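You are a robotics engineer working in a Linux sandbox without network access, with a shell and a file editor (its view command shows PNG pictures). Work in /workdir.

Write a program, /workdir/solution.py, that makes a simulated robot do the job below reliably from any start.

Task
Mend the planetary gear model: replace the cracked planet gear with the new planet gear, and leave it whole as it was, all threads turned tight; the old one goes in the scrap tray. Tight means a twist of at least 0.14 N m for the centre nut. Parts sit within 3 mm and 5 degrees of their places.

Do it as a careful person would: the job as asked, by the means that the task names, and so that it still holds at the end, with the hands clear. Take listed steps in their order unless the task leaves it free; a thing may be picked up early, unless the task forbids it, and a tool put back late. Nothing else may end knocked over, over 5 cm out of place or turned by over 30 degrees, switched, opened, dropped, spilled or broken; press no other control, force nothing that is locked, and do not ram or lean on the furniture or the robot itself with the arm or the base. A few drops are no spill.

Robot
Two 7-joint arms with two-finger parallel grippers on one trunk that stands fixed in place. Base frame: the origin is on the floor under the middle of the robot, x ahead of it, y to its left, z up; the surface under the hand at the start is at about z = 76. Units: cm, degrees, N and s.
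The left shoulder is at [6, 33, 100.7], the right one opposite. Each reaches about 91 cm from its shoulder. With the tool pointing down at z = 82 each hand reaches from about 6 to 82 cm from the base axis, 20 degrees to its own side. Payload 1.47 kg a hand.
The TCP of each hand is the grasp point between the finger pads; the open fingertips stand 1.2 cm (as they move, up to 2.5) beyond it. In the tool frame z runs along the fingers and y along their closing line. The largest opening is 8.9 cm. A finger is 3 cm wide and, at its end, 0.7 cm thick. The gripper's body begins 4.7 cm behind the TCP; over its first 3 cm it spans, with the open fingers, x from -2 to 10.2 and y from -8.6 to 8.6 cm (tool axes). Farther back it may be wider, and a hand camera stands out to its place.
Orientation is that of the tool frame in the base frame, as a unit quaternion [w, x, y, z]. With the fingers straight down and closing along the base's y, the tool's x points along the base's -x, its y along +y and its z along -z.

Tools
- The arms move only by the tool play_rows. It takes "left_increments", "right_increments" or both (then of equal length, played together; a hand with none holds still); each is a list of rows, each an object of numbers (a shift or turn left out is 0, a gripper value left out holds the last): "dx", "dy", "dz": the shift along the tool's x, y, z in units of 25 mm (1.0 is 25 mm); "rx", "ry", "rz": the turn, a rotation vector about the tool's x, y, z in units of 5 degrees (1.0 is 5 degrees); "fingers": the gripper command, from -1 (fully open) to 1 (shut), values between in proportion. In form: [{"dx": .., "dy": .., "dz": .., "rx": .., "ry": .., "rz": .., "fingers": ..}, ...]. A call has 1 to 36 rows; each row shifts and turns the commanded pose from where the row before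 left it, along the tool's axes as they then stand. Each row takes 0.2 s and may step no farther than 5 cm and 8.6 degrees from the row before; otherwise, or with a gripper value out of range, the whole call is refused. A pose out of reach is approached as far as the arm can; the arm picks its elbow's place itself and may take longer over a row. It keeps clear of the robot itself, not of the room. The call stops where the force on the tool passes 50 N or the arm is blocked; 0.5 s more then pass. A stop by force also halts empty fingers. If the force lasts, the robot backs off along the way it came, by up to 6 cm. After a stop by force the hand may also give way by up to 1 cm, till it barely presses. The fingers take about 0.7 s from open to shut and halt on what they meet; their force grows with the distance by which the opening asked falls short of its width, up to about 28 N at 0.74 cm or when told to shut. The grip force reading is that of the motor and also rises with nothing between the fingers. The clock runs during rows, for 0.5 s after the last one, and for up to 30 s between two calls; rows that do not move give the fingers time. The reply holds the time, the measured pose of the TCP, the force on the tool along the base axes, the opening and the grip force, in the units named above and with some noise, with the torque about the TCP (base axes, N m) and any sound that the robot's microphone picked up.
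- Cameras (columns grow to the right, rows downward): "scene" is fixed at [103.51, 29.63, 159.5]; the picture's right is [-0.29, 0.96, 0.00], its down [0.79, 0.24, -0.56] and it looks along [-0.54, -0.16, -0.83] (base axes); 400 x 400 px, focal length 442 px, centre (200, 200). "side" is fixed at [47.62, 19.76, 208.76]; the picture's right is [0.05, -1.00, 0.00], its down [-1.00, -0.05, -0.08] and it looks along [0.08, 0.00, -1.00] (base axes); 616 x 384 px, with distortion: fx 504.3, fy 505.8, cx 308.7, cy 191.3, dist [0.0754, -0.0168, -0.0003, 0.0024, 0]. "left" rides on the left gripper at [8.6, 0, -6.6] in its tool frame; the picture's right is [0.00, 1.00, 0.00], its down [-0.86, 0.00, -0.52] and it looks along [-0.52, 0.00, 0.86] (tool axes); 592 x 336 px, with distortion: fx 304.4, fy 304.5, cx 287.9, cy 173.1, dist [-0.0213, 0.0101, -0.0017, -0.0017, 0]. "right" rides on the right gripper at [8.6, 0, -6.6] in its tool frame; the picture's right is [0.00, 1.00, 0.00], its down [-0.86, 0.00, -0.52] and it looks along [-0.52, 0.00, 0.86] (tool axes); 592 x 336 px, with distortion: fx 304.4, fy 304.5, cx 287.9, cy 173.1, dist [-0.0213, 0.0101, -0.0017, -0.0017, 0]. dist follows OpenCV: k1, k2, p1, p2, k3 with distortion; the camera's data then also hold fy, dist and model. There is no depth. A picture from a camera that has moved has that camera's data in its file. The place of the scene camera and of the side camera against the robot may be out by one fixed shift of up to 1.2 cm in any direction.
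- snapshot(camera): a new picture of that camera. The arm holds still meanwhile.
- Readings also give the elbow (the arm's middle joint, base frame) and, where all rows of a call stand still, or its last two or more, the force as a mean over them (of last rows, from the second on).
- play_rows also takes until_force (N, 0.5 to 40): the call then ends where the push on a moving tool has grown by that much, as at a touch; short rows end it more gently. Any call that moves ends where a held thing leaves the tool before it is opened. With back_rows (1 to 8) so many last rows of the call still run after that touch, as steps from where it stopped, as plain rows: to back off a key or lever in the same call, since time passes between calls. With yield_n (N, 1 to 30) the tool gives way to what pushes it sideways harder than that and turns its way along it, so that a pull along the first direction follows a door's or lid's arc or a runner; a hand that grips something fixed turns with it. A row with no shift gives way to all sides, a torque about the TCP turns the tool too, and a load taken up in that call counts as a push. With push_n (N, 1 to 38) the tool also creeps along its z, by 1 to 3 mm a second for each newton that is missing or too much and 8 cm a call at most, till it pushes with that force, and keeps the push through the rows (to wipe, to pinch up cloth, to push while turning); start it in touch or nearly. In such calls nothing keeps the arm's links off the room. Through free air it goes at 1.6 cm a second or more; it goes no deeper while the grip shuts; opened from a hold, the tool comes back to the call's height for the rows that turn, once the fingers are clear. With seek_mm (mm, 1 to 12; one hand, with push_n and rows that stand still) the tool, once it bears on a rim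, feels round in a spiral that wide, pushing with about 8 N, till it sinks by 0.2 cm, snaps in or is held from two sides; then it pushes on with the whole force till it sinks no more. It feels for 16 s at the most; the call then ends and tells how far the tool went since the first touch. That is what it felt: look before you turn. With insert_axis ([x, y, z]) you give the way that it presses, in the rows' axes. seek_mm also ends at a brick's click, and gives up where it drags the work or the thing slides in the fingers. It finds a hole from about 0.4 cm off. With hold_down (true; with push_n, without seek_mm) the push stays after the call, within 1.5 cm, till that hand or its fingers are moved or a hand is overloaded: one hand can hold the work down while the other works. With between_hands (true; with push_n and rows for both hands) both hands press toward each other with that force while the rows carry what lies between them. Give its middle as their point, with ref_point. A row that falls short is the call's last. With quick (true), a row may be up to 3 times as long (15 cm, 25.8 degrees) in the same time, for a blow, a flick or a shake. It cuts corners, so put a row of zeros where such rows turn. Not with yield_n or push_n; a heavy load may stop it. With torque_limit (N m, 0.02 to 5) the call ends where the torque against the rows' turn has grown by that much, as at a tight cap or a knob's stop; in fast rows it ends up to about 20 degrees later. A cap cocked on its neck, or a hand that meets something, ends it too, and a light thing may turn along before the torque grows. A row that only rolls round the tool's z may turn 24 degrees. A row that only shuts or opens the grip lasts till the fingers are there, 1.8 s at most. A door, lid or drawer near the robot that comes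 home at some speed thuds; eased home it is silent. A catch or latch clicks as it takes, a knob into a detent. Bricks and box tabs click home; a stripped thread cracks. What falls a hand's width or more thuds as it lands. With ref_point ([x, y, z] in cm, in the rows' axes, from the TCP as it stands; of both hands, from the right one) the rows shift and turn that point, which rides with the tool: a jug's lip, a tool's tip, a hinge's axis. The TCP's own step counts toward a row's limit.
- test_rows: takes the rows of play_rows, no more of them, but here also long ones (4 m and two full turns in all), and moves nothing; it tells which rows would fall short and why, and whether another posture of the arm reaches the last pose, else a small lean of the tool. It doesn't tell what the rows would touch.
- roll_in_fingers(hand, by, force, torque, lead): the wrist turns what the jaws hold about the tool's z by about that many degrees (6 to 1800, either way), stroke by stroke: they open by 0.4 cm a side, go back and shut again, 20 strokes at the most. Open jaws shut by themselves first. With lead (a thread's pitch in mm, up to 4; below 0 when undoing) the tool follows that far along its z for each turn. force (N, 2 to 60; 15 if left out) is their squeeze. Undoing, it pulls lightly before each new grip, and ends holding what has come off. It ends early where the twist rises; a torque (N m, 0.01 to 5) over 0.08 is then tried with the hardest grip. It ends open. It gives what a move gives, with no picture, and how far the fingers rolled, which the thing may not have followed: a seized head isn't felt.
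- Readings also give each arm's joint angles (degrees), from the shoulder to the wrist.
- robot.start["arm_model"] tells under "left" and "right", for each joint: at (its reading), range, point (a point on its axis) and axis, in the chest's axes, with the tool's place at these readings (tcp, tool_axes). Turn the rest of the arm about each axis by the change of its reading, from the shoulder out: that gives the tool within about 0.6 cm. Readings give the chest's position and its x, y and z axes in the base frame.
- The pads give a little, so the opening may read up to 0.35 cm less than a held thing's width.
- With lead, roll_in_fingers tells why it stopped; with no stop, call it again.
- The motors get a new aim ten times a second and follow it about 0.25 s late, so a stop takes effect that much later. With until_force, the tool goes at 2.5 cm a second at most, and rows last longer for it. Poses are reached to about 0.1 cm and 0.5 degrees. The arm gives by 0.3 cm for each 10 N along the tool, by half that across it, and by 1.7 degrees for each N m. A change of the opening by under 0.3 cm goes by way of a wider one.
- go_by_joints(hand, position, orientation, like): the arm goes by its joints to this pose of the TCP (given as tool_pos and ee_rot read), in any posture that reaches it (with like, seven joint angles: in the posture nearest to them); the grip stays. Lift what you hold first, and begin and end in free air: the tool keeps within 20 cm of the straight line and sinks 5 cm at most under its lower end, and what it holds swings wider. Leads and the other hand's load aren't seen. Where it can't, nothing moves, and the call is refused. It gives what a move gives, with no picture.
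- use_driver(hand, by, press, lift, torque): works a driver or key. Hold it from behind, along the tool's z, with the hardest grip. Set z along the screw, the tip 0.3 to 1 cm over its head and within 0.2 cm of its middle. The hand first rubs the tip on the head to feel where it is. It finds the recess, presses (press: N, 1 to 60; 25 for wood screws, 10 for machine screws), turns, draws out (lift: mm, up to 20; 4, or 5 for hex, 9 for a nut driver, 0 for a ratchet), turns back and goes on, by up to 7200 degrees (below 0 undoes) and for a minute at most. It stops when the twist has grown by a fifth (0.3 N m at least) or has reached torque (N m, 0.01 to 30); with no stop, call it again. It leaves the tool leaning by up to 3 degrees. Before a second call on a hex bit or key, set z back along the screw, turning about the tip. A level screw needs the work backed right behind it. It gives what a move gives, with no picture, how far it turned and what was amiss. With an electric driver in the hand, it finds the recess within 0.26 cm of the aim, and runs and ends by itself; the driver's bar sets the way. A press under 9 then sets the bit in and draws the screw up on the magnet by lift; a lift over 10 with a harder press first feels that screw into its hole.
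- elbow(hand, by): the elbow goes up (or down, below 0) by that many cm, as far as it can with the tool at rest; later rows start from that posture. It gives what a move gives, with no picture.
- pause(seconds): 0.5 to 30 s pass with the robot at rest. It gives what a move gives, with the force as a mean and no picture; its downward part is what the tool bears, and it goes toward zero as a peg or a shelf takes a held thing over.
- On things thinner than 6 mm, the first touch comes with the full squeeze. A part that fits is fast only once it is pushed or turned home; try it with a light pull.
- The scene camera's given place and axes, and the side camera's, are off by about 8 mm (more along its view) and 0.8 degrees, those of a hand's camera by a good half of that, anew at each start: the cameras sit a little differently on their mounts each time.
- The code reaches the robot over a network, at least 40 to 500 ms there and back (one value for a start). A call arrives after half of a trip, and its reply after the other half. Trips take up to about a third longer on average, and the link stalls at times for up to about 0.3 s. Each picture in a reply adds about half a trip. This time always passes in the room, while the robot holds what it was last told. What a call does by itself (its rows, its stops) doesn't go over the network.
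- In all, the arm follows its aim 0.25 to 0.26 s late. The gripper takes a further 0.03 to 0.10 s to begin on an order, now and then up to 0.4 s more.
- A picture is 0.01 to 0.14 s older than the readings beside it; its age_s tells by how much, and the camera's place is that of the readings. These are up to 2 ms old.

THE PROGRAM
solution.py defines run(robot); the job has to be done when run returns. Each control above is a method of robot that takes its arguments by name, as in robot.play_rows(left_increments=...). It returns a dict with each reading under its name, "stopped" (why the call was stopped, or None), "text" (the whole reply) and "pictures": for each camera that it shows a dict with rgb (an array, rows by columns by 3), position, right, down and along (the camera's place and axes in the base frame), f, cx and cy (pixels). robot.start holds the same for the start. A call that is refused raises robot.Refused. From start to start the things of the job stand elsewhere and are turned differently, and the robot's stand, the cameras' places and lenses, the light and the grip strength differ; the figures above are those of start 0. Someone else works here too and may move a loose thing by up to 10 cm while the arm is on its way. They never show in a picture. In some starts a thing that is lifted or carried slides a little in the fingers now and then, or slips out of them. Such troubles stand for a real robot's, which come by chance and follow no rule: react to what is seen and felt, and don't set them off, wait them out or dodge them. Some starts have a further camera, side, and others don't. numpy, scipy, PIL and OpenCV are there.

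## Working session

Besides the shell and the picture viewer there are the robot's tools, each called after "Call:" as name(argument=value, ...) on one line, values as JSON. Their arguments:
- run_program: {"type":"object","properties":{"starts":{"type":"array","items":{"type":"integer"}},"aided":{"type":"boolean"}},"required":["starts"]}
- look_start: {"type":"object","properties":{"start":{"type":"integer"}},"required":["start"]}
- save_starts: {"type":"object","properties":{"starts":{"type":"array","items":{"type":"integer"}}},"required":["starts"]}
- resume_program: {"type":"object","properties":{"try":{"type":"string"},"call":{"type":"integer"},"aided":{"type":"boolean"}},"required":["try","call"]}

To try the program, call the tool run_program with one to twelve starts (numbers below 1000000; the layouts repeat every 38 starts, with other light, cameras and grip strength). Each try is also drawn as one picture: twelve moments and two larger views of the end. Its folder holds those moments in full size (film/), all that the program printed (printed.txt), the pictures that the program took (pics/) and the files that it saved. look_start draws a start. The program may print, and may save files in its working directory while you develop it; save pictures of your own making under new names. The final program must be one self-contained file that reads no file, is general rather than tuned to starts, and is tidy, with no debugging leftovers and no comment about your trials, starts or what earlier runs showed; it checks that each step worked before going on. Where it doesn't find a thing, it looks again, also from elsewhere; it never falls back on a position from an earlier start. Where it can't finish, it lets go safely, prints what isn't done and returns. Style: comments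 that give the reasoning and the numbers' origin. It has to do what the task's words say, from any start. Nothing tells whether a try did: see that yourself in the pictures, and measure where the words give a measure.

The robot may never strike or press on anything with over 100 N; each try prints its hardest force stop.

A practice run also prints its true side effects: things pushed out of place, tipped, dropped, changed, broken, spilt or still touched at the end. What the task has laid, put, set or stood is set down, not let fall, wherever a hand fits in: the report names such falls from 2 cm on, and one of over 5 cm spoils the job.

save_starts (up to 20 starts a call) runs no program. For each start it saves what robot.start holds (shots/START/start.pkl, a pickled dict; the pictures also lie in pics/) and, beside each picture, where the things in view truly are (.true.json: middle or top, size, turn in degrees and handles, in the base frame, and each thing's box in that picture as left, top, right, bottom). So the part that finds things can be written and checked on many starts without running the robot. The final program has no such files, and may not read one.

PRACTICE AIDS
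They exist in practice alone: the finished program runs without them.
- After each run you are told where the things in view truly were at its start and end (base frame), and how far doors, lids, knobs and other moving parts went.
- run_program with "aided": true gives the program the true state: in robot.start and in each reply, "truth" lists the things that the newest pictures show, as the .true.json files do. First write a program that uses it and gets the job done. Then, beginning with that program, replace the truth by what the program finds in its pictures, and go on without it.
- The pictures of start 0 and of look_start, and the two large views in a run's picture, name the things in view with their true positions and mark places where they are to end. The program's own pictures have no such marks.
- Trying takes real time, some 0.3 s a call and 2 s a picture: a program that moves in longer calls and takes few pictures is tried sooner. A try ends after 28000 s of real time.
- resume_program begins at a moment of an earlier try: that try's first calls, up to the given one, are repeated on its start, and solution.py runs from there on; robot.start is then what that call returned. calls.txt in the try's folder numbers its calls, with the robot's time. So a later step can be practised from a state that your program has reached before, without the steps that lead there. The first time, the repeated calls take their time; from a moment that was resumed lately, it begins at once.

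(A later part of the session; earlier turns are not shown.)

View /workdir/pics/m.png

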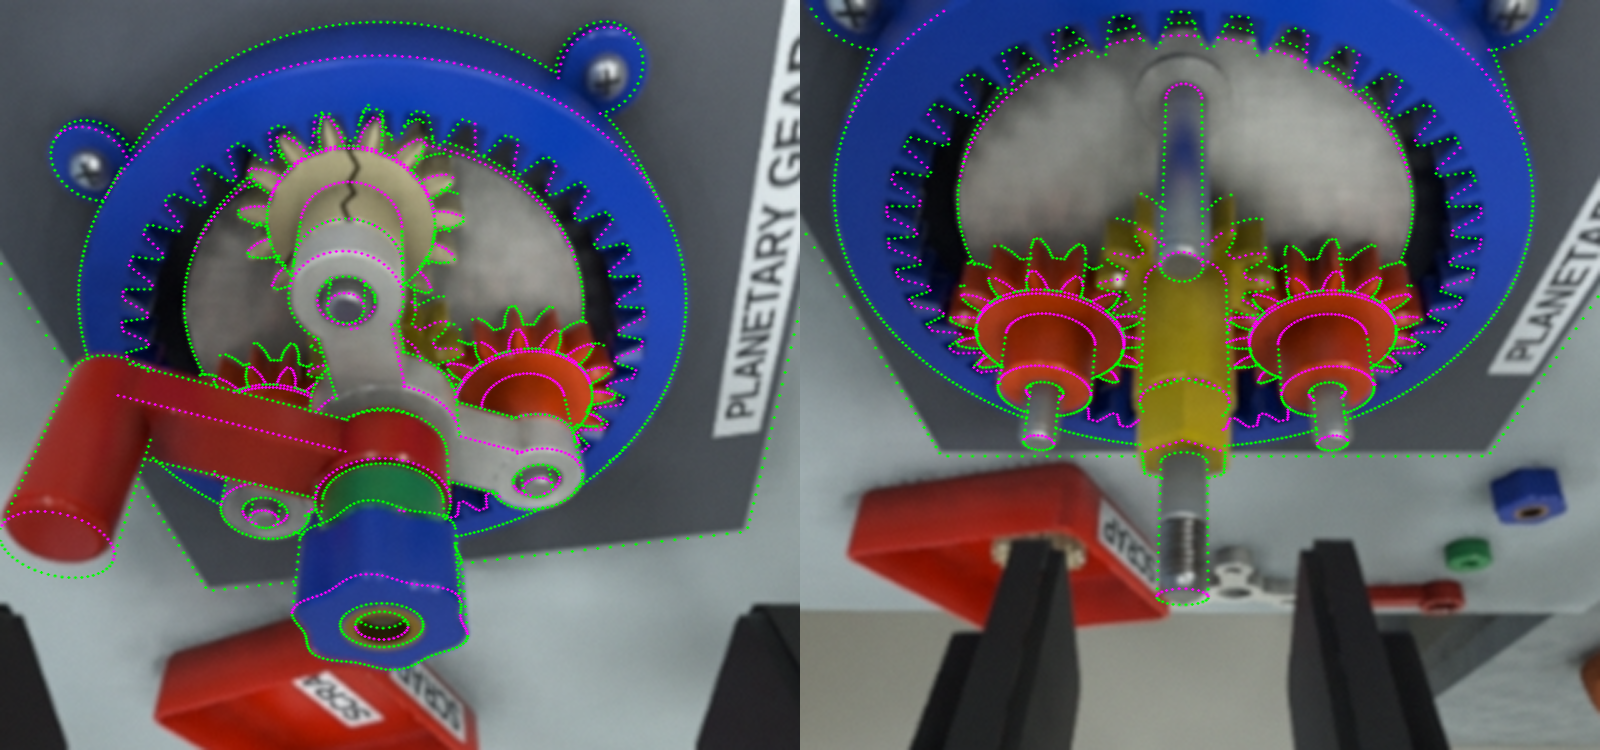

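```bash
cd /workdir; ls; ls dev runs 2>/dev/null; cat dev/head.py dev/v1_core.py
```

```text
aided.py
body.py
dev
lib.py
mont.py
pics
runs
shots
solution.py
start0
summ.py
summ.txt
summ2.py
dev:
geo1.py
geo2.py
geo3.py
head.py
m11.npy
util.py
v1_core.py
v2_parts.py

runs:
003_start11
004_start11
005_start11
006_start11
007_start11
008_start11
009_start0
010_start0
010_start12
010_start14
010_start16
010_start4
010_start7
011_start7
import cv2
import numpy as np
from scipy.spatial.transform import Rotation


# ---------------------------------------------------------------------------
# Small geometry helpers
# ---------------------------------------------------------------------------

def rot_z(deg):
    c, s = np.cos(np.radians(deg)), np.sin(np.radians(deg))
    return np.array([[c, -s, 0.0], [s, c, 0.0], [0.0, 0.0, 1.0]])


def rot_vec(deg):
    return Rotation.from_rotvec(deg, degrees=True).as_matrix()


def unit(deg):
    return rot_z(deg)[:, 0]


def wrap(angle, period=360.0):
    return (angle + period / 2) % period - period / 2


def bearing(v):
    return float(np.degrees(np.arctan2(v[1], v[0])))


def at_height(p, z):
    return np.array([p[0], p[1], z], float)


def flat_distance(a, b):
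    return float(np.hypot(a[0] - b[0], a[1] - b[1]))


# ---------------------------------------------------------------------------
# Solid models: every part is a few upright prisms
# ---------------------------------------------------------------------------

def circle(radius, x=0.0, y=0.0, corners=48):
    a = np.linspace(0, 2 * np.pi, corners, endpoint=False)
    return np.c_[x + radius * np.cos(a), y + radius * np.sin(a)]


def box(x0, x1, y0, y1):
    return np.array([[x0, y0], [x1, y0], [x1, y1], [x0, y1]], float)


def turned(outline, deg):
    return outline @ rot_z(deg)[:2, :2].T


def star(count, profile):
    """Outline of `count` teeth, one on +x; profile: (radius, half width), root first."""
    half = np.array(profile, float)
    tooth = np.vstack([half * [1, -1], half[::-1]])
    return np.vstack([turned(tooth, 360 * k / count) for k in range(count)])


class Shape:
    """A union of prisms (outline, bottom, top) less holes of the same form.

    Marks (outline, height) are changes of colour on a level face.
    Keeps a voxel grid, to tell what the part hides, and sample points along
    its outlines, which are matched with the edges in a picture.
    """
    VOXEL = 0.05

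    def __init__(self, prisms, holes=(), marks=(), spacing=0.12):
        corners = np.vstack([outline for outline, _, _ in prisms])
        self.low = np.append(corners.min(0), min(p[1] for p in prisms)) - 0.2
        self.high = np.append(corners.max(0), max(p[2] for p in prisms)) + 0.2
        self.radius = float(np.linalg.norm(corners, axis=1).max())
        self.height = float(max(p[2] for p in prisms))
        self.grid = np.zeros(np.ceil((self.high - self.low) / self.VOXEL).astype(int), bool)
        for group, filled in ((prisms, True), (holes, False)):
            for outline, z0, z1 in group:
                mask = np.zeros(self.grid.shape[:2], np.uint8)
                cells = ((outline - self.low[:2]) / self.VOXEL - 0.5)[:, ::-1]
                cv2.fillPoly(mask, [np.round(cells * 16).astype(np.int32)], 1, shift=4)
                if filled:
                    mask = cv2.erode(mask, np.ones((3, 3), np.uint8))
                k0, k1 = np.round((np.array([z0, z1]) - self.low[2]) / self.VOXEL).astype(int)
                self.grid[mask > 0, max(k0, 0):k1] = filled
        self.walls = [self._wall(*p, spacing, 1) for p in prisms]
        self.walls += [self._wall(*p, spacing, -1) for p in holes]
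        self.marks = [self._wall(outline, z, z, spacing, 1) for outline, z in marks]

    @staticmethod
    def _wall(outline, z0, z1, spacing, side):
        closed = np.vstack([outline, outline[:1]])
        length = np.r_[0, np.cumsum(np.linalg.norm(np.diff(closed, axis=0), axis=1))]
        count = max(24, int(length[-1] / spacing))
        s = (np.arange(count) + 0.5) * length[-1] / count
        xy = np.c_[np.interp(s, length, closed[:, 0]), np.interp(s, length, closed[:, 1])]
        along = np.diff(closed, axis=0)[np.searchsorted(length, s) - 1]
        along = np.c_[along / np.linalg.norm(along, axis=1)[:, None], np.zeros(count)]
        return xy, along, side * np.cross(along, [0, 0, 1]), z0, z1

    def contains(self, points):
        cells = np.floor((points - self.low) / self.VOXEL).astype(int)
        cells = np.clip(cells, 0, np.array(self.grid.shape) - 1)
        return self.grid[cells[..., 0], cells[..., 1], cells[..., 2]]

    def hides(self, points, eye):
        """Whether the part lies between each point and the eye (part frame)."""
        rays = eye - points
        rays /= np.linalg.norm(rays, axis=1)[:, None]
        safe = np.where(np.abs(rays) < 1e-6, 1e-6, rays)
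        ends = np.stack([(self.low - points) / safe, (self.high - points) / safe])
        enter = np.maximum(ends.min(0).max(1), 0.1)
        leave = np.minimum(ends.max(0).min(1), np.linalg.norm(eye - points, axis=1))
        hidden = np.zeros(len(points), bool)
        crossing = leave > enter
        if crossing.any():
            steps = int(np.clip((leave - enter).max() / 0.1, 2, 60))
            t = np.linspace(enter[crossing], leave[crossing], steps).T[..., None]
            hidden[crossing] = self.contains(
                points[crossing, None] + t * rays[crossing, None]).any(1)
        return hidden

    def edges(self, eye):
        """Points, tangents and kinds of the edges that may show from `eye` (part frame).

        Kind 0 is a silhouette, kind 1 a crease between two faces in view.
        """
        points, tangents, kinds = [], [], []
        for xy, along, outward, z0, z1 in self.walls:
            facing = ((eye[:2] - xy) * outward[:, :2]).sum(1) > 0
            for z, up in ((z0, -1), (z1, 1)):
                rim = np.c_[xy, np.full(len(xy), z)]
                face_seen = (eye[2] - z) * up > 0
                # A rim is no edge where another prism carries the face on, or has cut it off.
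                keep = ((facing | face_seen)
                        & ~self.contains(rim + 0.07 * outward - [0, 0, 0.07 * up])
                        & self.contains(rim - 0.12 * outward - [0, 0, 0.07 * up]))
                joined = self.contains(rim + 0.1 * outward + [0, 0, 0.07 * up])
                points.append(rim[keep])
                tangents.append(along[keep])
                kinds.append(((facing & face_seen) | joined)[keep])
            heights = np.arange(z0 + 0.12, z1 - 0.1, 0.15)
            for i in np.flatnonzero(facing != np.roll(facing, 1)):
                if along[i] @ along[i - 1] > 0.9:
                    line = np.c_[np.tile((xy[i] + xy[i - 1]) / 2, (len(heights), 1)), heights]
                    line = line[~self.contains(line + 0.1 * outward[i])
                                & self.contains(line - 0.12 * outward[i])]
                    points.append(line)
                    tangents.append(np.tile([0, 0, 1.0], (len(line), 1)))
                    kinds.append(np.zeros(len(line), bool))
        for xy, along, _, z, _ in self.marks:
            points.append(np.c_[xy, np.full(len(xy), z)])
            tangents.append(along)
            kinds.append(np.zeros(len(xy), bool))
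        return np.vstack(points), np.vstack(tangents), np.concatenate(kinds)


class Body:
    """A shape at a pose in the base frame."""

    def __init__(self, shape, p, R):
        self.shape, self.p = shape, np.array(p, float)
        self.R = rot_z(R) if np.isscalar(R) else R

    @property
    def yaw(self):
        return bearing(self.R[:, 0])

    @property
    def tilt(self):
        return float(np.degrees(np.arccos(np.clip(self.R[2, 2], -1, 1))))

    def to_base(self, points):
        return np.asarray(points) @ self.R.T + self.p

    def to_local(self, points):
        return (np.asarray(points) - self.p) @ self.R

    def hides(self, points, eye):
        return self.shape.hides(self.to_local(points), self.to_local(eye))


# ---------------------------------------------------------------------------
# Pictures and edge fitting
# ---------------------------------------------------------------------------

class View:
    """A picture with its camera. `mount` corrects the given camera pose (cm, degrees)."""

    def __init__(self, picture, mount=(0, 0, 0, 0, 0, 0), fingers=()):
        self.rgb = np.ascontiguousarray(picture["rgb"][..., :3], np.float32)
        self.smooth = cv2.GaussianBlur(self.rgb, (0, 0), 0.7)
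        self.size = np.array(self.rgb.shape[1::-1])
        self.focal = np.array([picture["f"], picture.get("fy", picture["f"])], float)
        self.centre = np.array([picture["cx"], picture["cy"]], float)
        self.dist = np.array(picture.get("dist", np.zeros(5)), float)
        axes = np.array([picture["right"], picture["down"], picture["along"]], float).T
        self.given_R = Rotation.from_matrix(axes).as_matrix()
        self.given_p = np.array(picture["position"], float)
        self.fingers = list(fingers)
        self.set_mount(mount)

    def set_mount(self, mount):
        self.p = self.given_p + self.given_R @ mount[:3]
        self.R = self.given_R @ rot_vec(mount[3:])

    def project(self, points):
        local = (np.asarray(points) - self.p) @ self.R
        depth = np.maximum(local[..., 2], 1e-3)
        x, y = np.clip(local[..., 0] / depth, -2, 2), np.clip(local[..., 1] / depth, -2, 2)
        k1, k2, p1, p2, k3 = self.dist
        r2 = x * x + y * y
        gain = 1 + r2 * (k1 + r2 * (k2 + r2 * k3))
        return np.stack([x * gain + 2 * p1 * x * y + p2 * (r2 + 2 * x * x),
                         y * gain + p1 * (r2 + 2 * y * y) + 2 * p2 * x * y],
                        -1) * self.focal + self.centre

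    def on_plane(self, pixels, z):
        """Where the pixels' rays meet the level plane at height z."""
        pixels = np.asarray(pixels, float)
        matrix = np.array([[self.focal[0], 0, self.centre[0]],
                           [0, self.focal[1], self.centre[1]], [0, 0, 1]])
        xy = cv2.undistortPoints(pixels.reshape(-1, 1, 2), matrix, self.dist).reshape(-1, 2)
        rays = np.c_[xy, np.ones(len(xy))] @ self.R.T
        reach = (z - self.p[2]) / np.minimum(rays[:, 2], -1e-3)
        return (self.p + rays * reach[:, None]).reshape(*pixels.shape[:-1], 3)

    def in_frame(self, pixels, margin=3):
        return ((pixels > margin) & (pixels < self.size - 1 - margin)).all(-1)

    def sample(self, image, pixels):
        """Bilinear values of `image` at an array (a, b, 2) of pixels."""
        pixels = pixels.astype(np.float32)
        return cv2.remap(image, pixels[..., 0], pixels[..., 1], cv2.INTER_LINEAR,
                         borderMode=cv2.BORDER_REPLICATE)

    def visible_edges(self, body, others):
        """The body's edge points (its own frame) in view, their normals in the picture, kinds."""
        local, tangents, kinds = body.shape.edges(body.to_local(self.p))
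        points = body.to_base(local)
        pixels = self.project(points)
        step = self.project(points + 0.05 * tangents @ body.R.T) - pixels
        keep = self.in_frame(pixels) & (np.linalg.norm(step, axis=1) > 0.1)
        for other in [body, *others, *self.fingers]:
            keep[keep] = ~other.hides(points[keep], self.p)
        normals = np.c_[step[keep, 1], -step[keep, 0]]
        return local[keep], normals / np.linalg.norm(normals, axis=1)[:, None], kinds[keep]

    def nearest_edges(self, pixels, normals, reach):
        """Offset (px) and contrast of the best edge within `reach` along each normal."""
        offsets = np.arange(-reach - 1.5, reach + 1.6, 0.5)
        line = pixels[:, None] + offsets[:, None] * normals[:, None]
        side = 0.7 * np.c_[-normals[:, 1], normals[:, 0]][:, None]
        colours = sum(self.sample(self.smooth, line + k * side) for k in (-1, 0, 1)) / 3
        slope = np.linalg.norm(colours[:, 4:] - colours[:, :-4], axis=2) / 2
        before, here, after = slope[:, :-2], slope[:, 1:-1], slope[:, 2:]
        offsets = offsets[3:-3]
        peaks = (here >= before) & (here > after)
        score = peaks * np.sqrt(here) * np.exp(-0.5 * (offsets / reach) ** 2)
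        best = np.arange(len(pixels)), score.argmax(1)
        curve = np.minimum((before - 2 * here + after)[best], -1e-6)
        shift = np.clip(0.25 * (before - after)[best] / curve, -0.25, 0.25)
        return offsets[best[1]] + shift, here[best] * peaks[best]


def fit_edges(views, scene, start, sigma, reaches=(4, 2.5, 2, 1.5)):
    """Fit parameters so that the bodies' edges lie on the pictures' edges.

    scene(x, view) gives the bodies to fit and those that only hide things.
    `sigma` says how far each parameter may be from `start`. Returns the
    parameters and, for each fitted body, the share of its silhouette found.
    """
    start, sigma = np.array(start, float), np.array(sigma, float)
    x = start.copy()
    for reach in reaches:
        matches = []
        for view in views:
            fitted, hiding = scene(x, view)
            matches.append([])
            for body in fitted:
                others = [b for b in fitted if b is not body] + hiding
                local, normals, creases = view.visible_edges(body, others)
                if len(local) == 0:
                    matches[-1].append((local, normals, np.zeros(0), np.zeros(0), creases))
                    continue
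                pixels = view.project(body.to_base(local))
                offset, contrast = view.nearest_edges(pixels, normals, reach)
                # Creases are rounded and catch highlights, so they count for less.
                weight = np.clip((contrast - 2) / 12, 0, 1) * np.where(creases, 0.3, 1)
                matches[-1].append((local, normals, (pixels * normals).sum(1) + offset,
                                    weight, creases))

        def misses(x):
            return [[(view.project(body.to_base(m[0])) * m[1]).sum(1) - m[2]
                     for body, m in zip(scene(x, view)[0], found)]
                    for view, found in zip(views, matches)]

        def flat(nested):
            return np.concatenate([item for group in nested for item in group])

        weights = flat([[m[3] for m in found] for found in matches])
        miss = flat(misses(x))
        jacobian = np.array([(flat(misses(x + 1e-3 * e)) - miss) / 1e-3
                             for e in np.eye(len(x))]).T
        step = np.zeros(len(x))
        for _ in range(6):
            # Neighbouring samples err together, hence the 0.25; Cauchy weights drop outliers.
            w = 0.25 * weights / (1 + ((miss + jacobian @ step) / (0.3 * reach)) ** 2)
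            step = -np.linalg.solve((jacobian.T * w) @ jacobian + np.diag(sigma ** -2),
                                    (jacobian.T * w) @ miss + (x - start) / sigma ** 2)
        x = x + step
    final = misses(x)
    shares = []
    for k in range(len(final[0])):
        hits = np.concatenate([((np.abs(f[k]) < 1.0) & (m[k][3] > 0.1))[~m[k][4]]
                               for f, m in zip(final, matches)])
        shares.append(hits.sum() / max(len(hits), 15))
    return x, shares
```

```bash
cd /workdir; cat dev/v2_parts.py dev/util.py dev/geo3.py; cat aided.py; cat mont.py
```

```text
def lobed_outline():
    a = np.linspace(0, 2 * np.pi, 96, endpoint=False)
    r = 1.355 + 0.095 * np.cos(6 * a)
    return np.c_[r * np.cos(a), r * np.sin(a)]

PIN_RADIUS = 3.375
PINS = [PIN_RADIUS * unit(120 * k)[:2] for k in range(3)]
RING = Shape([(circle(6.4, corners=120), 2.2, 3.87)]
             + [(circle(0.75, *(6.9 * unit(45 + 90 * k)[:2])), 2.2, 2.5) for k in range(4)],
             [(star(42, [(5.03, 0.31), (5.55, 0.12)]), 0, 3.87)])
BOARD = Shape([(box(-10, 10, -9.6, 8.0), 0.0, 2.2)], spacing=0.4)
POST = Shape([(circle(0.4), 7.75, 10.1)])
CARRIER = Shape([(circle(4.5, corners=96), 2.4, 2.73)] + [(circle(0.3, *xy), 2.73, 6.4) for xy in PINS])
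SUN = Shape([(star(12, [(1.18, 0.2), (1.5, 0.16), (1.72, 0.06)]), 0, 0.9), (circle(0.8), 0.9, 3.65),
             (circle(0.8, corners=6), 3.65, 4.85)])
GEAR = Shape([(star(15, [(1.56, 0.21), (1.85, 0.17), (2.1, 0.06)]), 0.05, 0.9), (circle(1.57), 0.9, 1.0), (circle(0.95), 1.0, 2.3)],
             [(circle(0.38), 0, 2.3)], spacing=0.08)
SPIDER = Shape([(circle(1.5), 0, 1.0)] + [(circle(0.95, *xy), 0, 1.0) for xy in PINS]
               + [(turned(box(1.2, 2.8, -0.65, 0.65), 120 * k), 0, 1.0) for k in range(3)],
               [(circle(0.9), 0, 1.0)] + [(circle(0.48, *xy), 0, 1.0) for xy in PINS], spacing=0.1)
CRANK = Shape([(circle(1.23), 0, 1.2), (box(0.9, 5.0, -0.7, 0.7), 0, 0.8), (circle(0.8, 5.0), 0, 3.4)],
              [(circle(0.9, corners=6), 0, 1.2)], spacing=0.1)
COLLAR = Shape([(circle(1.1), 0, 1.0)], [(circle(0.47), 0, 1.0)], spacing=0.08)
NUT = Shape([(lobed_outline(), 0, 1.4)], [(circle(0.42), 0, 1.4)], [(circle(0.66), 1.4)], spacing=0.08)
FINGER = Shape([(box(-1.6, 1.6, -0.05, 0.85), -0.1, 2.0), (box(-1.6, 1.6, -0.05, 1.6), 2.0, 5.0), (box(-1.9, 1.9, 0.3, 4.5), 4.2, 8.0)], spacing=1)

def fingertip(width):
    return float(np.interp(width, [0, 2.2, 3, 4, 5, 6, 7, 8, 8.9], [2.5, 2.52, 2.5, 2.42, 2.3, 2.12, 1.88, 1.58, 1.25]))

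def finger_bodies(p, R, width):
    """Both fingers, as things that hide."""
    return [Body(FINGER, p + R @ [0, side * width / 2, fingertip(width)], R @ np.diag([-side, side, -1.0])) for side in (1, -1)]
import json,glob,cv2,numpy as np
def load(path):
    d=json.load(open(path.replace('.png','.json')))
    d['rgb']=cv2.imread(path)[:,:,::-1].copy()
    return d
def overlay(view,fitted,hiding=(),scale=4,pad=12,crop=None):
    allp=[]
    for b in fitted:
        l,n,k=view.visible_edges(b,[o for o in fitted if o is not b]+list(hiding))
        allp.append((view.project(b.to_base(l)),k))
    P=np.vstack([p for p,_ in allp])
    if crop is None:
        if len(P)==0: P=np.array([[0,0],view.size-1])
        x0,y0=np.maximum(P.min(0)-pad,0).astype(int); x1,y1=np.minimum(P.max(0)+pad,view.size).astype(int)
    else: x0,y0,x1,y1=crop
    im=view.rgb[y0:y1,x0:x1,::-1].astype(np.uint8)
    im=cv2.resize(im,None,fx=scale,fy=scale,interpolation=cv2.INTER_CUBIC)
    for p,k in allp:
        for q,kk in zip(p,k):
            c=((q-[x0,y0]+0.5)*scale-0.5)
            cv2.circle(im,tuple(np.round(c*16).astype(int)),14,(255,0,255) if kk else (0,255,0),-1,cv2.LINE_AA,4)
    return im
def sheet(ims,path,cols=3,cell=None):
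    if cell:
        ims=[cv2.resize(i,None,fx=cell/max(i.shape[:2]),fy=cell/max(i.shape[:2]),interpolation=cv2.INTER_AREA) for i in ims]
    H=max(i.shape[0] for i in ims);W=max(i.shape[1] for i in ims)
    ims=[cv2.copyMakeBorder(i,0,H-i.shape[0],0,W-i.shape[1],0) for i in ims]
    while len(ims)%cols: ims.append(np.zeros_like(ims[0]))
    cv2.imwrite(path,np.vstack([np.hstack(ims[i:i+cols]) for i in range(0,len(ims),cols)]))
CAM_R=np.array([[0,1,0],[-0.856,0,-0.517],[-0.517,0,0.856]]).T
def tool_of(pic):
    A=Rotation.from_matrix(np.array([pic['right'],pic['down'],pic['along']]).T).as_matrix()
    R=A@Rotation.from_matrix(CAM_R).as_matrix().T
    return np.array(pic['position'])-R@[8.6,0,-6.6],R
def mkview(path,w,mount=np.zeros(6)):
    pic=load(path); p,R=tool_of(pic)
    v=View(pic,mount,finger_bodies(p,R,w)); v.tool=(p,R); v.name=path; return v
def wall_report(name,items):
    """items: (view, body, others). per wall: outward offset and rim heights"""
    shape=items[0][1].shape; walls=shape.walls
    for wi,wall in enumerate(walls):
        shape.walls=[wall]; A=[];B=[];W=[]
        for v,b,o in items:
            l,n,k=v.visible_edges(b,o)
            if len(l)==0: continue
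            px=v.project(b.to_base(l)); off,con=v.nearest_edges(px,n,3)
            idx=np.linalg.norm(l[:,None,:2]-wall[0][None],axis=2).argmin(1)
            d=lambda dl:((v.project(b.to_base(l+dl*1e-2))-px)*n).sum(1)*100
            dz=d(np.array([0,0,1.]))
            A.append(np.c_[d(wall[2][idx]),dz*(abs(l[:,2]-wall[3])<1e-6),dz*(abs(l[:,2]-wall[4])<1e-6)]);B.append(off);W.append(np.clip((con-2)/12,0,1)*np.where(k,0.3,1))
        if not A: continue
        A,B,W=np.vstack(A),np.concatenate(B),np.concatenate(W); x=np.zeros(3)
        for _ in range(10):
            w=W/(1+((A@x-B)/0.6)**2); x=np.linalg.solve((A.T*w)@A+np.eye(3)*20,(A.T*w)@B)
        print(f'{name} wall{wi} n={len(B)} out {x[0]:+.3f} z0 {wall[3]}{x[1]:+.2f}({(A[:,1]!=0).sum()}) z1 {wall[4]}{x[2]:+.2f}({(A[:,2]!=0).sum()}) med|r| {np.median(abs(A@x-B)):.2f}')
    shape.walls=walls
for f in ('head','v1_core','v2_parts','util'): exec(open(f'dev/{f}.py').read())
m0=np.load('dev/m11.npy')
def model(x,level):
    c=np.array([x[0],x[1],x[2]]); yaw=x[3]; car=x[4]
    B=dict(ring=Body(RING,c,yaw),board=Body(BOARD,c,yaw),carrier=Body(CARRIER,c,car),sun=Body(SUN,c+[0,0,2.9],x[6]),post=Body(POST,c,0))
    for k in range(3):
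        if level>0 or k>0: B['g%d'%k]=Body(GEAR,c+PIN_RADIUS*unit(car+120*k)+[0,0,2.9],x[5])
    if level>=2: B['spider']=Body(SPIDER,c+[0,0,5.2],car)
    if level>=3: B.update(crank=Body(CRANK,c+[0,0,6.6],x[6]),collar=Body(COLLAR,c+[0,0,7.8],0),nut=Body(NUT,c+[0,0,8.9],-90))
    return B
A=[mkview(f'runs/003_start11/pics/{k:03d}_left.png',8.87) for k in (2,4,7,9,11,14,16,18)]
Bv=[mkview(f'runs/007_start11/pics/{k:03d}_left.png',4) for k in (93,95,97,99)]
Cv=[mkview(f'runs/008_start11/pics/{k:03d}_left.png',3.2) for k in (147,149,151)]
def group(views,level,x0,names,sm):
    def scene(x,v):
        v.set_mount(x[:6]); return list(model(x[6:],level).values()),[]
    x,sh=fit_edges(views,scene,np.r_[m0,x0],[sm]*6+[1,1,0.01,3,3,3,3],(5,3,2,1.5))
    print(x.round(3),np.round(sh,2))
    B=model(x[6:],level)
    for nm in names: wall_report(nm,[(v,B[nm],[b for b in B.values() if b is not B[nm]]) for v in views])
    return x,B
x,B=group(A,3,[56.8,15.92,76,-90,-90,6,-30],['ring','board'],0.5); m0=x[:6]; np.save('dev/m11.npy',m0)
# per-view consistency of the arm's reading
for v in A:
    xx,_=fit_edges([v],lambda y,v:(list(model(np.r_[y,x[10:]],3).values()),[]),x[6:10],[1,1,1,2],(2,1.5)); print('  view',(xx-x[6:10]).round(3))
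ims=[overlay(A[4],list(B.values()),crop=(130,0,450,300),scale=2.5)]
x,B=group(Bv,2,[56.6,16,76,-89,-89,7,-31],[],0.001)
x,B=group(Cv,0,[56.6,16,76,-89,-89,7,-29],['carrier','sun','post','g1'],0.001)
ims+=[overlay(Cv[1],list(B.values()),crop=(130,0,450,300),scale=2.5)]
sheet(ims,'pics/m.png',2)
import numpy as np, cv2, pickle
from scipy.spatial.transform import Rotation as Rot

def down(yaw=0.0, lean=0.0):
    return Rot.from_euler('z', yaw, degrees=True).as_matrix() @ np.diag([-1.0, 1.0, -1.0]) @ Rot.from_euler('y', lean, degrees=True).as_matrix()
def unit(a): return np.array([np.cos(np.radians(a)), np.sin(np.radians(a)), 0])
def wrap(a, m=360): return (a + m / 2) % m - m / 2

class Arm:
    def __init__(s, robot, hand):
        s.robot, s.hand, s.r = robot, hand, robot.start
        s.cp, s.cR, s.yaw = s.p, s.R, 0.0
    p = property(lambda s: np.array(s.r[s.hand + '_tool_pos'], float))
    R = property(lambda s: Rot.from_quat(np.roll(s.r[s.hand + '_ee_rot'], -1)).as_matrix())
    F = property(lambda s: np.array(s.r[s.hand + '_force'], float))
    M = property(lambda s: np.array(s.r[s.hand + '_moment'], float))
    w = property(lambda s: s.r[s.hand + '_grip_width'])
    def play(s, rows, **kw):
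        for i in range(0, len(rows), 36):
            s.r = s.robot.play_rows(**{s.hand + '_increments': rows[i:i + 36]}, **kw)
            if s.r['stopped']:
                if 'as was asked' not in s.r['stopped']: print('   STOP', s.r['time_s'], s.r['stopped'])
                s.cp, s.cR = s.p, s.R
                s.yaw += wrap(np.degrees(np.arctan2(-s.R[1, 0], -s.R[0, 0])) - s.yaw)
                return False
        return True
    def go(s, p, yaw=None, step=3.0, dstep=8.0, **kw):
        yaw = s.yaw if yaw is None else yaw
        p = np.array(p, float)
        n = int(max(1, np.ceil(np.linalg.norm(p - s.cp) / step), np.ceil(abs(yaw - s.yaw) / dstep)))
        rows, Rp = [], s.cR
        for i in range(1, n + 1):
            Ri = down(s.yaw + (yaw - s.yaw) * i / n)
            d = Rp.T @ (p - s.cp) / n / 2.5
            rv = Rot.from_matrix(Rp.T @ Ri).as_rotvec(degrees=True) / 5
            rows.append(dict(zip(('dx', 'dy', 'dz', 'rx', 'ry', 'rz'), map(float, [*d, *rv]))))
            Rp = Ri
        s.cp, s.cR, s.yaw = p, Rp, yaw
        return s.play(rows, **kw)
    def grip(s, width):
        return s.play([dict(fingers=float(np.clip(1 - 2 * width / 8.9, -1, 1)))])
    def show(s, tag=''):
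        print(tag, 't', s.r['time_s'], 'p', s.p, 'F', s.F, 'M', s.M, 'w', s.w, s.r[s.hand + '_grip_force'], 'yaw', round(s.yaw, 1))
        for l in s.r['text'].split('\n'):
            if not l.startswith(('time_s', 'left', 'right', 'chest', 'stopped in')): print('    >>', l)

def run(robot):
    a = Arm(robot, 'left')
    known = {}
    def note(r):
        seen = {}
        for t in r['truth']:
            n = t['name']
            if n == 'planet gear':
                c = known.get('planet carrier', t)['centre']
                if 'planet carrier' in known and abs(np.hypot(t['centre'][0] - c[0], t['centre'][1] - c[1]) - 3.4) < 0.5 and t['centre'][1] > c[1] and t['centre'][2] < 80.3: continue
            if n == 'scrap tray' and 'top' not in t: continue
            if n in known and 'centre' in t:
                d = np.array(t['centre']) - known[n]['centre']
                if np.linalg.norm(d) > 1 and n != holding[0]: print('   MOVED', n, d.round(1), t['centre'], t.get('yaw'), t.get('tilt'))
            if n == 'scrap tray' and n in known and np.linalg.norm(np.array(t['top']) - known[n]['top']) > 1: print('   MOVED tray', t['top'])
            known[n] = seen[n] = t
        return seen
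    holding = [None]
    known['planet carrier'] = [t for t in robot.start['truth'] if t['name'] == 'planet carrier'][0]
    note(robot.start)
    def snap(): return note(robot.snapshot(camera='left'))
    def inhand(name, tag):
        t = snap().get(name)
        if t is None: print('   inhand', tag, name, 'not seen', a.w); return
        print('   inhand', tag, name, (a.R.T @ (np.array(t['centre']) - a.p)).round(2), 'yaw', round(wrap(t['yaw'] - a.yaw)), 'tilt', t['tilt'], 'w', a.w, 't', a.r['time_s'], t['centre'])
    def C(): return np.array(known['planet carrier']['centre']) * [1, 1, 0]
    def up(z): return np.array([0, 0, z])
    def lift_carry(name, xy, yaw):
        holding[0] = name
        inhand(name, 'gripped')
        a.go(a.cp + up(4), step=0.7)
        a.go([*a.cp[:2], 90.5])
        inhand(name, 'lifted')
        a.go([*xy[:2], 90.5], yaw)
        inhand(name, 'carried')
    def setdown(name, z, w):
        a.go([*a.cp[:2], z + 0.8])
        inhand(name, 'low')
        a.go([*a.cp[:2], z - 0.6], step=0.1, until_force=2.5); a.show('down')
        a.grip(w)
        a.go([*a.cp[:2], 90.5]); snap(); holding[0] = None
    def pick(xy, z, yaw, w):
        a.go([*xy[:2], 90.5], yaw); a.grip(w); snap()
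        a.go([*xy[:2], z], step=1.0)
        a.grip(0); a.show('grip')
    a.go([*a.cp[:2], 96], 30)
    a.go(C() + up(92), 30); snap()
    pick(C(), 87.6, 30, 4.0)
    for k in range(10):
        if k == 0:
            for j in range(5):
                a.go(a.cp, a.yaw + 3); a.show('undo')
        z = a.cp[2]
        a.go(a.cp + up(0.125 * (330 - a.yaw) / 360), 330, dstep=23.5); a.show('stroke')
        a.go(a.cp + up(0.3), step=0.1, until_force=3); a.show('pull')
        snap(); print('   ', known['centre nut']['centre'], known['centre nut']['yaw'], known['planetary gear board']['centre'], known['planetary gear board']['yaw'])
        if not a.r['stopped']: break
        a.grip(4.0)
        a.go([*C()[:2], z + 0.104], 30, dstep=23.5)
        a.grip(0)
    P = {'centre nut': C() + [-16, -7, 0], 'crank collar': C() + [-16, -1, 0], 'sun crank': C() + [-18, 5, 0], 'three-armed spider': C() + [-17, 14, 0]}
    lift_carry('centre nut', P['centre nut'], 210); setdown('centre nut', 78.7, 4)
    pick(C(), 86.4, 150, 3.6); lift_carry('crank collar', P['crank collar'], 150); setdown('crank collar', 78.6, 3.6)
    pick(C(), 85.2, 150, 3.8); lift_carry('sun crank', P['sun crank'], 180); setdown('sun crank', 78.6, 3.8)
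    pick(C() + 1.34 * unit(150), 83.2, 60, 7.2); lift_carry('three-armed spider', P['three-armed spider'], 90); setdown('three-armed spider', 78.1, 7.0)
    pick(C() + 3.375 * unit(-90), 82.65, 90, 3.2)
    tr = np.array(known['scrap tray']['top']); d = tr[:2] - [6, 33]; tr[:2] -= d / np.linalg.norm(d) * max(0, np.linalg.norm(d) - 71)
    lift_carry('cracked planet gear', tr, 90); setdown('cracked planet gear', 80.2, 3.2)
    g = np.array(known['planet gear']['centre'])
    if np.linalg.norm(g[:2] - [6, 33]) < 71:
        a.go([*g[:2], 90.5], 90); snap()
        g = np.array(known['planet gear']['centre'])
        yaw = 90 + wrap(known['planet gear']['yaw'] - 102, 24)
        pick(g, 79.75, yaw, 3.4)
        lift_carry('planet gear', C() + 3.375 * unit(-90), 90)
        a.go([*a.cp[:2], 86.8]); inhand('planet gear', 'low')
        a.go([*a.cp[:2], 82.3], step=0.15, until_force=5); a.show('gear in')
        a.grip(3.2); a.go([*a.cp[:2], 90.5]); snap(); holding[0] = None
    def back(name, off, z0, yaw0, w, target, yaw1, z1, depth):
        t = known[name]
        a.go([*t['centre'][:2], 90.5], yaw0); snap(); t = known[name]
        pick(np.array(t['centre']) + off, z0, yaw0, w)
        lift_carry(name, target, yaw1)
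        a.go([*a.cp[:2], z1 + depth + 0.4]); inhand(name, 'low')
        a.go([*a.cp[:2], z1 - 0.3], step=0.15, until_force=5); a.show(name + ' in (want %.1f)' % z1)
        a.grip(w); a.go([*a.cp[:2], 90.5]); snap(); holding[0] = None
    back('three-armed spider', -0.85 * unit(-60) + 1.34 * unit(180), 78.2, 90, 7.2, C() + 1.34 * unit(150), 60, 83.4, 4.9)
    back('sun crank', -2.3 * unit(0), 78.7, 180, 3.8, C(), 150, 85.2, 3.6)
    back('crank collar', 0, 78.7, 150, 3.6, C(), 150, 86.45, 2.4)
    back('centre nut', 0, 78.7, 210, 4, C(), 330, 88.5, 0.6)
import sys,cv2,numpy as np
# usage: mont.py out cols scale [crop x0,y0,x1,y1 | -] files...
out,cols,scale,crop=sys.argv[1],int(sys.argv[2]),float(sys.argv[3]),sys.argv[4]
ims=[]
for f in sys.argv[5:]:
    im=cv2.imread(f)
    if crop!='-':
        x0,y0,x1,y1=map(int,crop.split(',')); im=im[y0:y1,x0:x1]
    im=cv2.resize(im,None,fx=scale,fy=scale,interpolation=cv2.INTER_CUBIC)
    cv2.putText(im,'/'.join(f.split('/')[-3::2]),(4,14),0,0.45,(0,255,255),1)
    ims.append(im)
H=max(i.shape[0] for i in ims);W=max(i.shape[1] for i in ims)
ims=[cv2.copyMakeBorder(i,0,H-i.shape[0],0,W-i.shape[1],0) for i in ims]
while len(ims)%cols: ims.append(np.zeros_like(ims[0]))
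cv2.imwrite(out,np.vstack([np.hstack(ims[i:i+cols]) for i in range(0,len(ims),cols)]))
```

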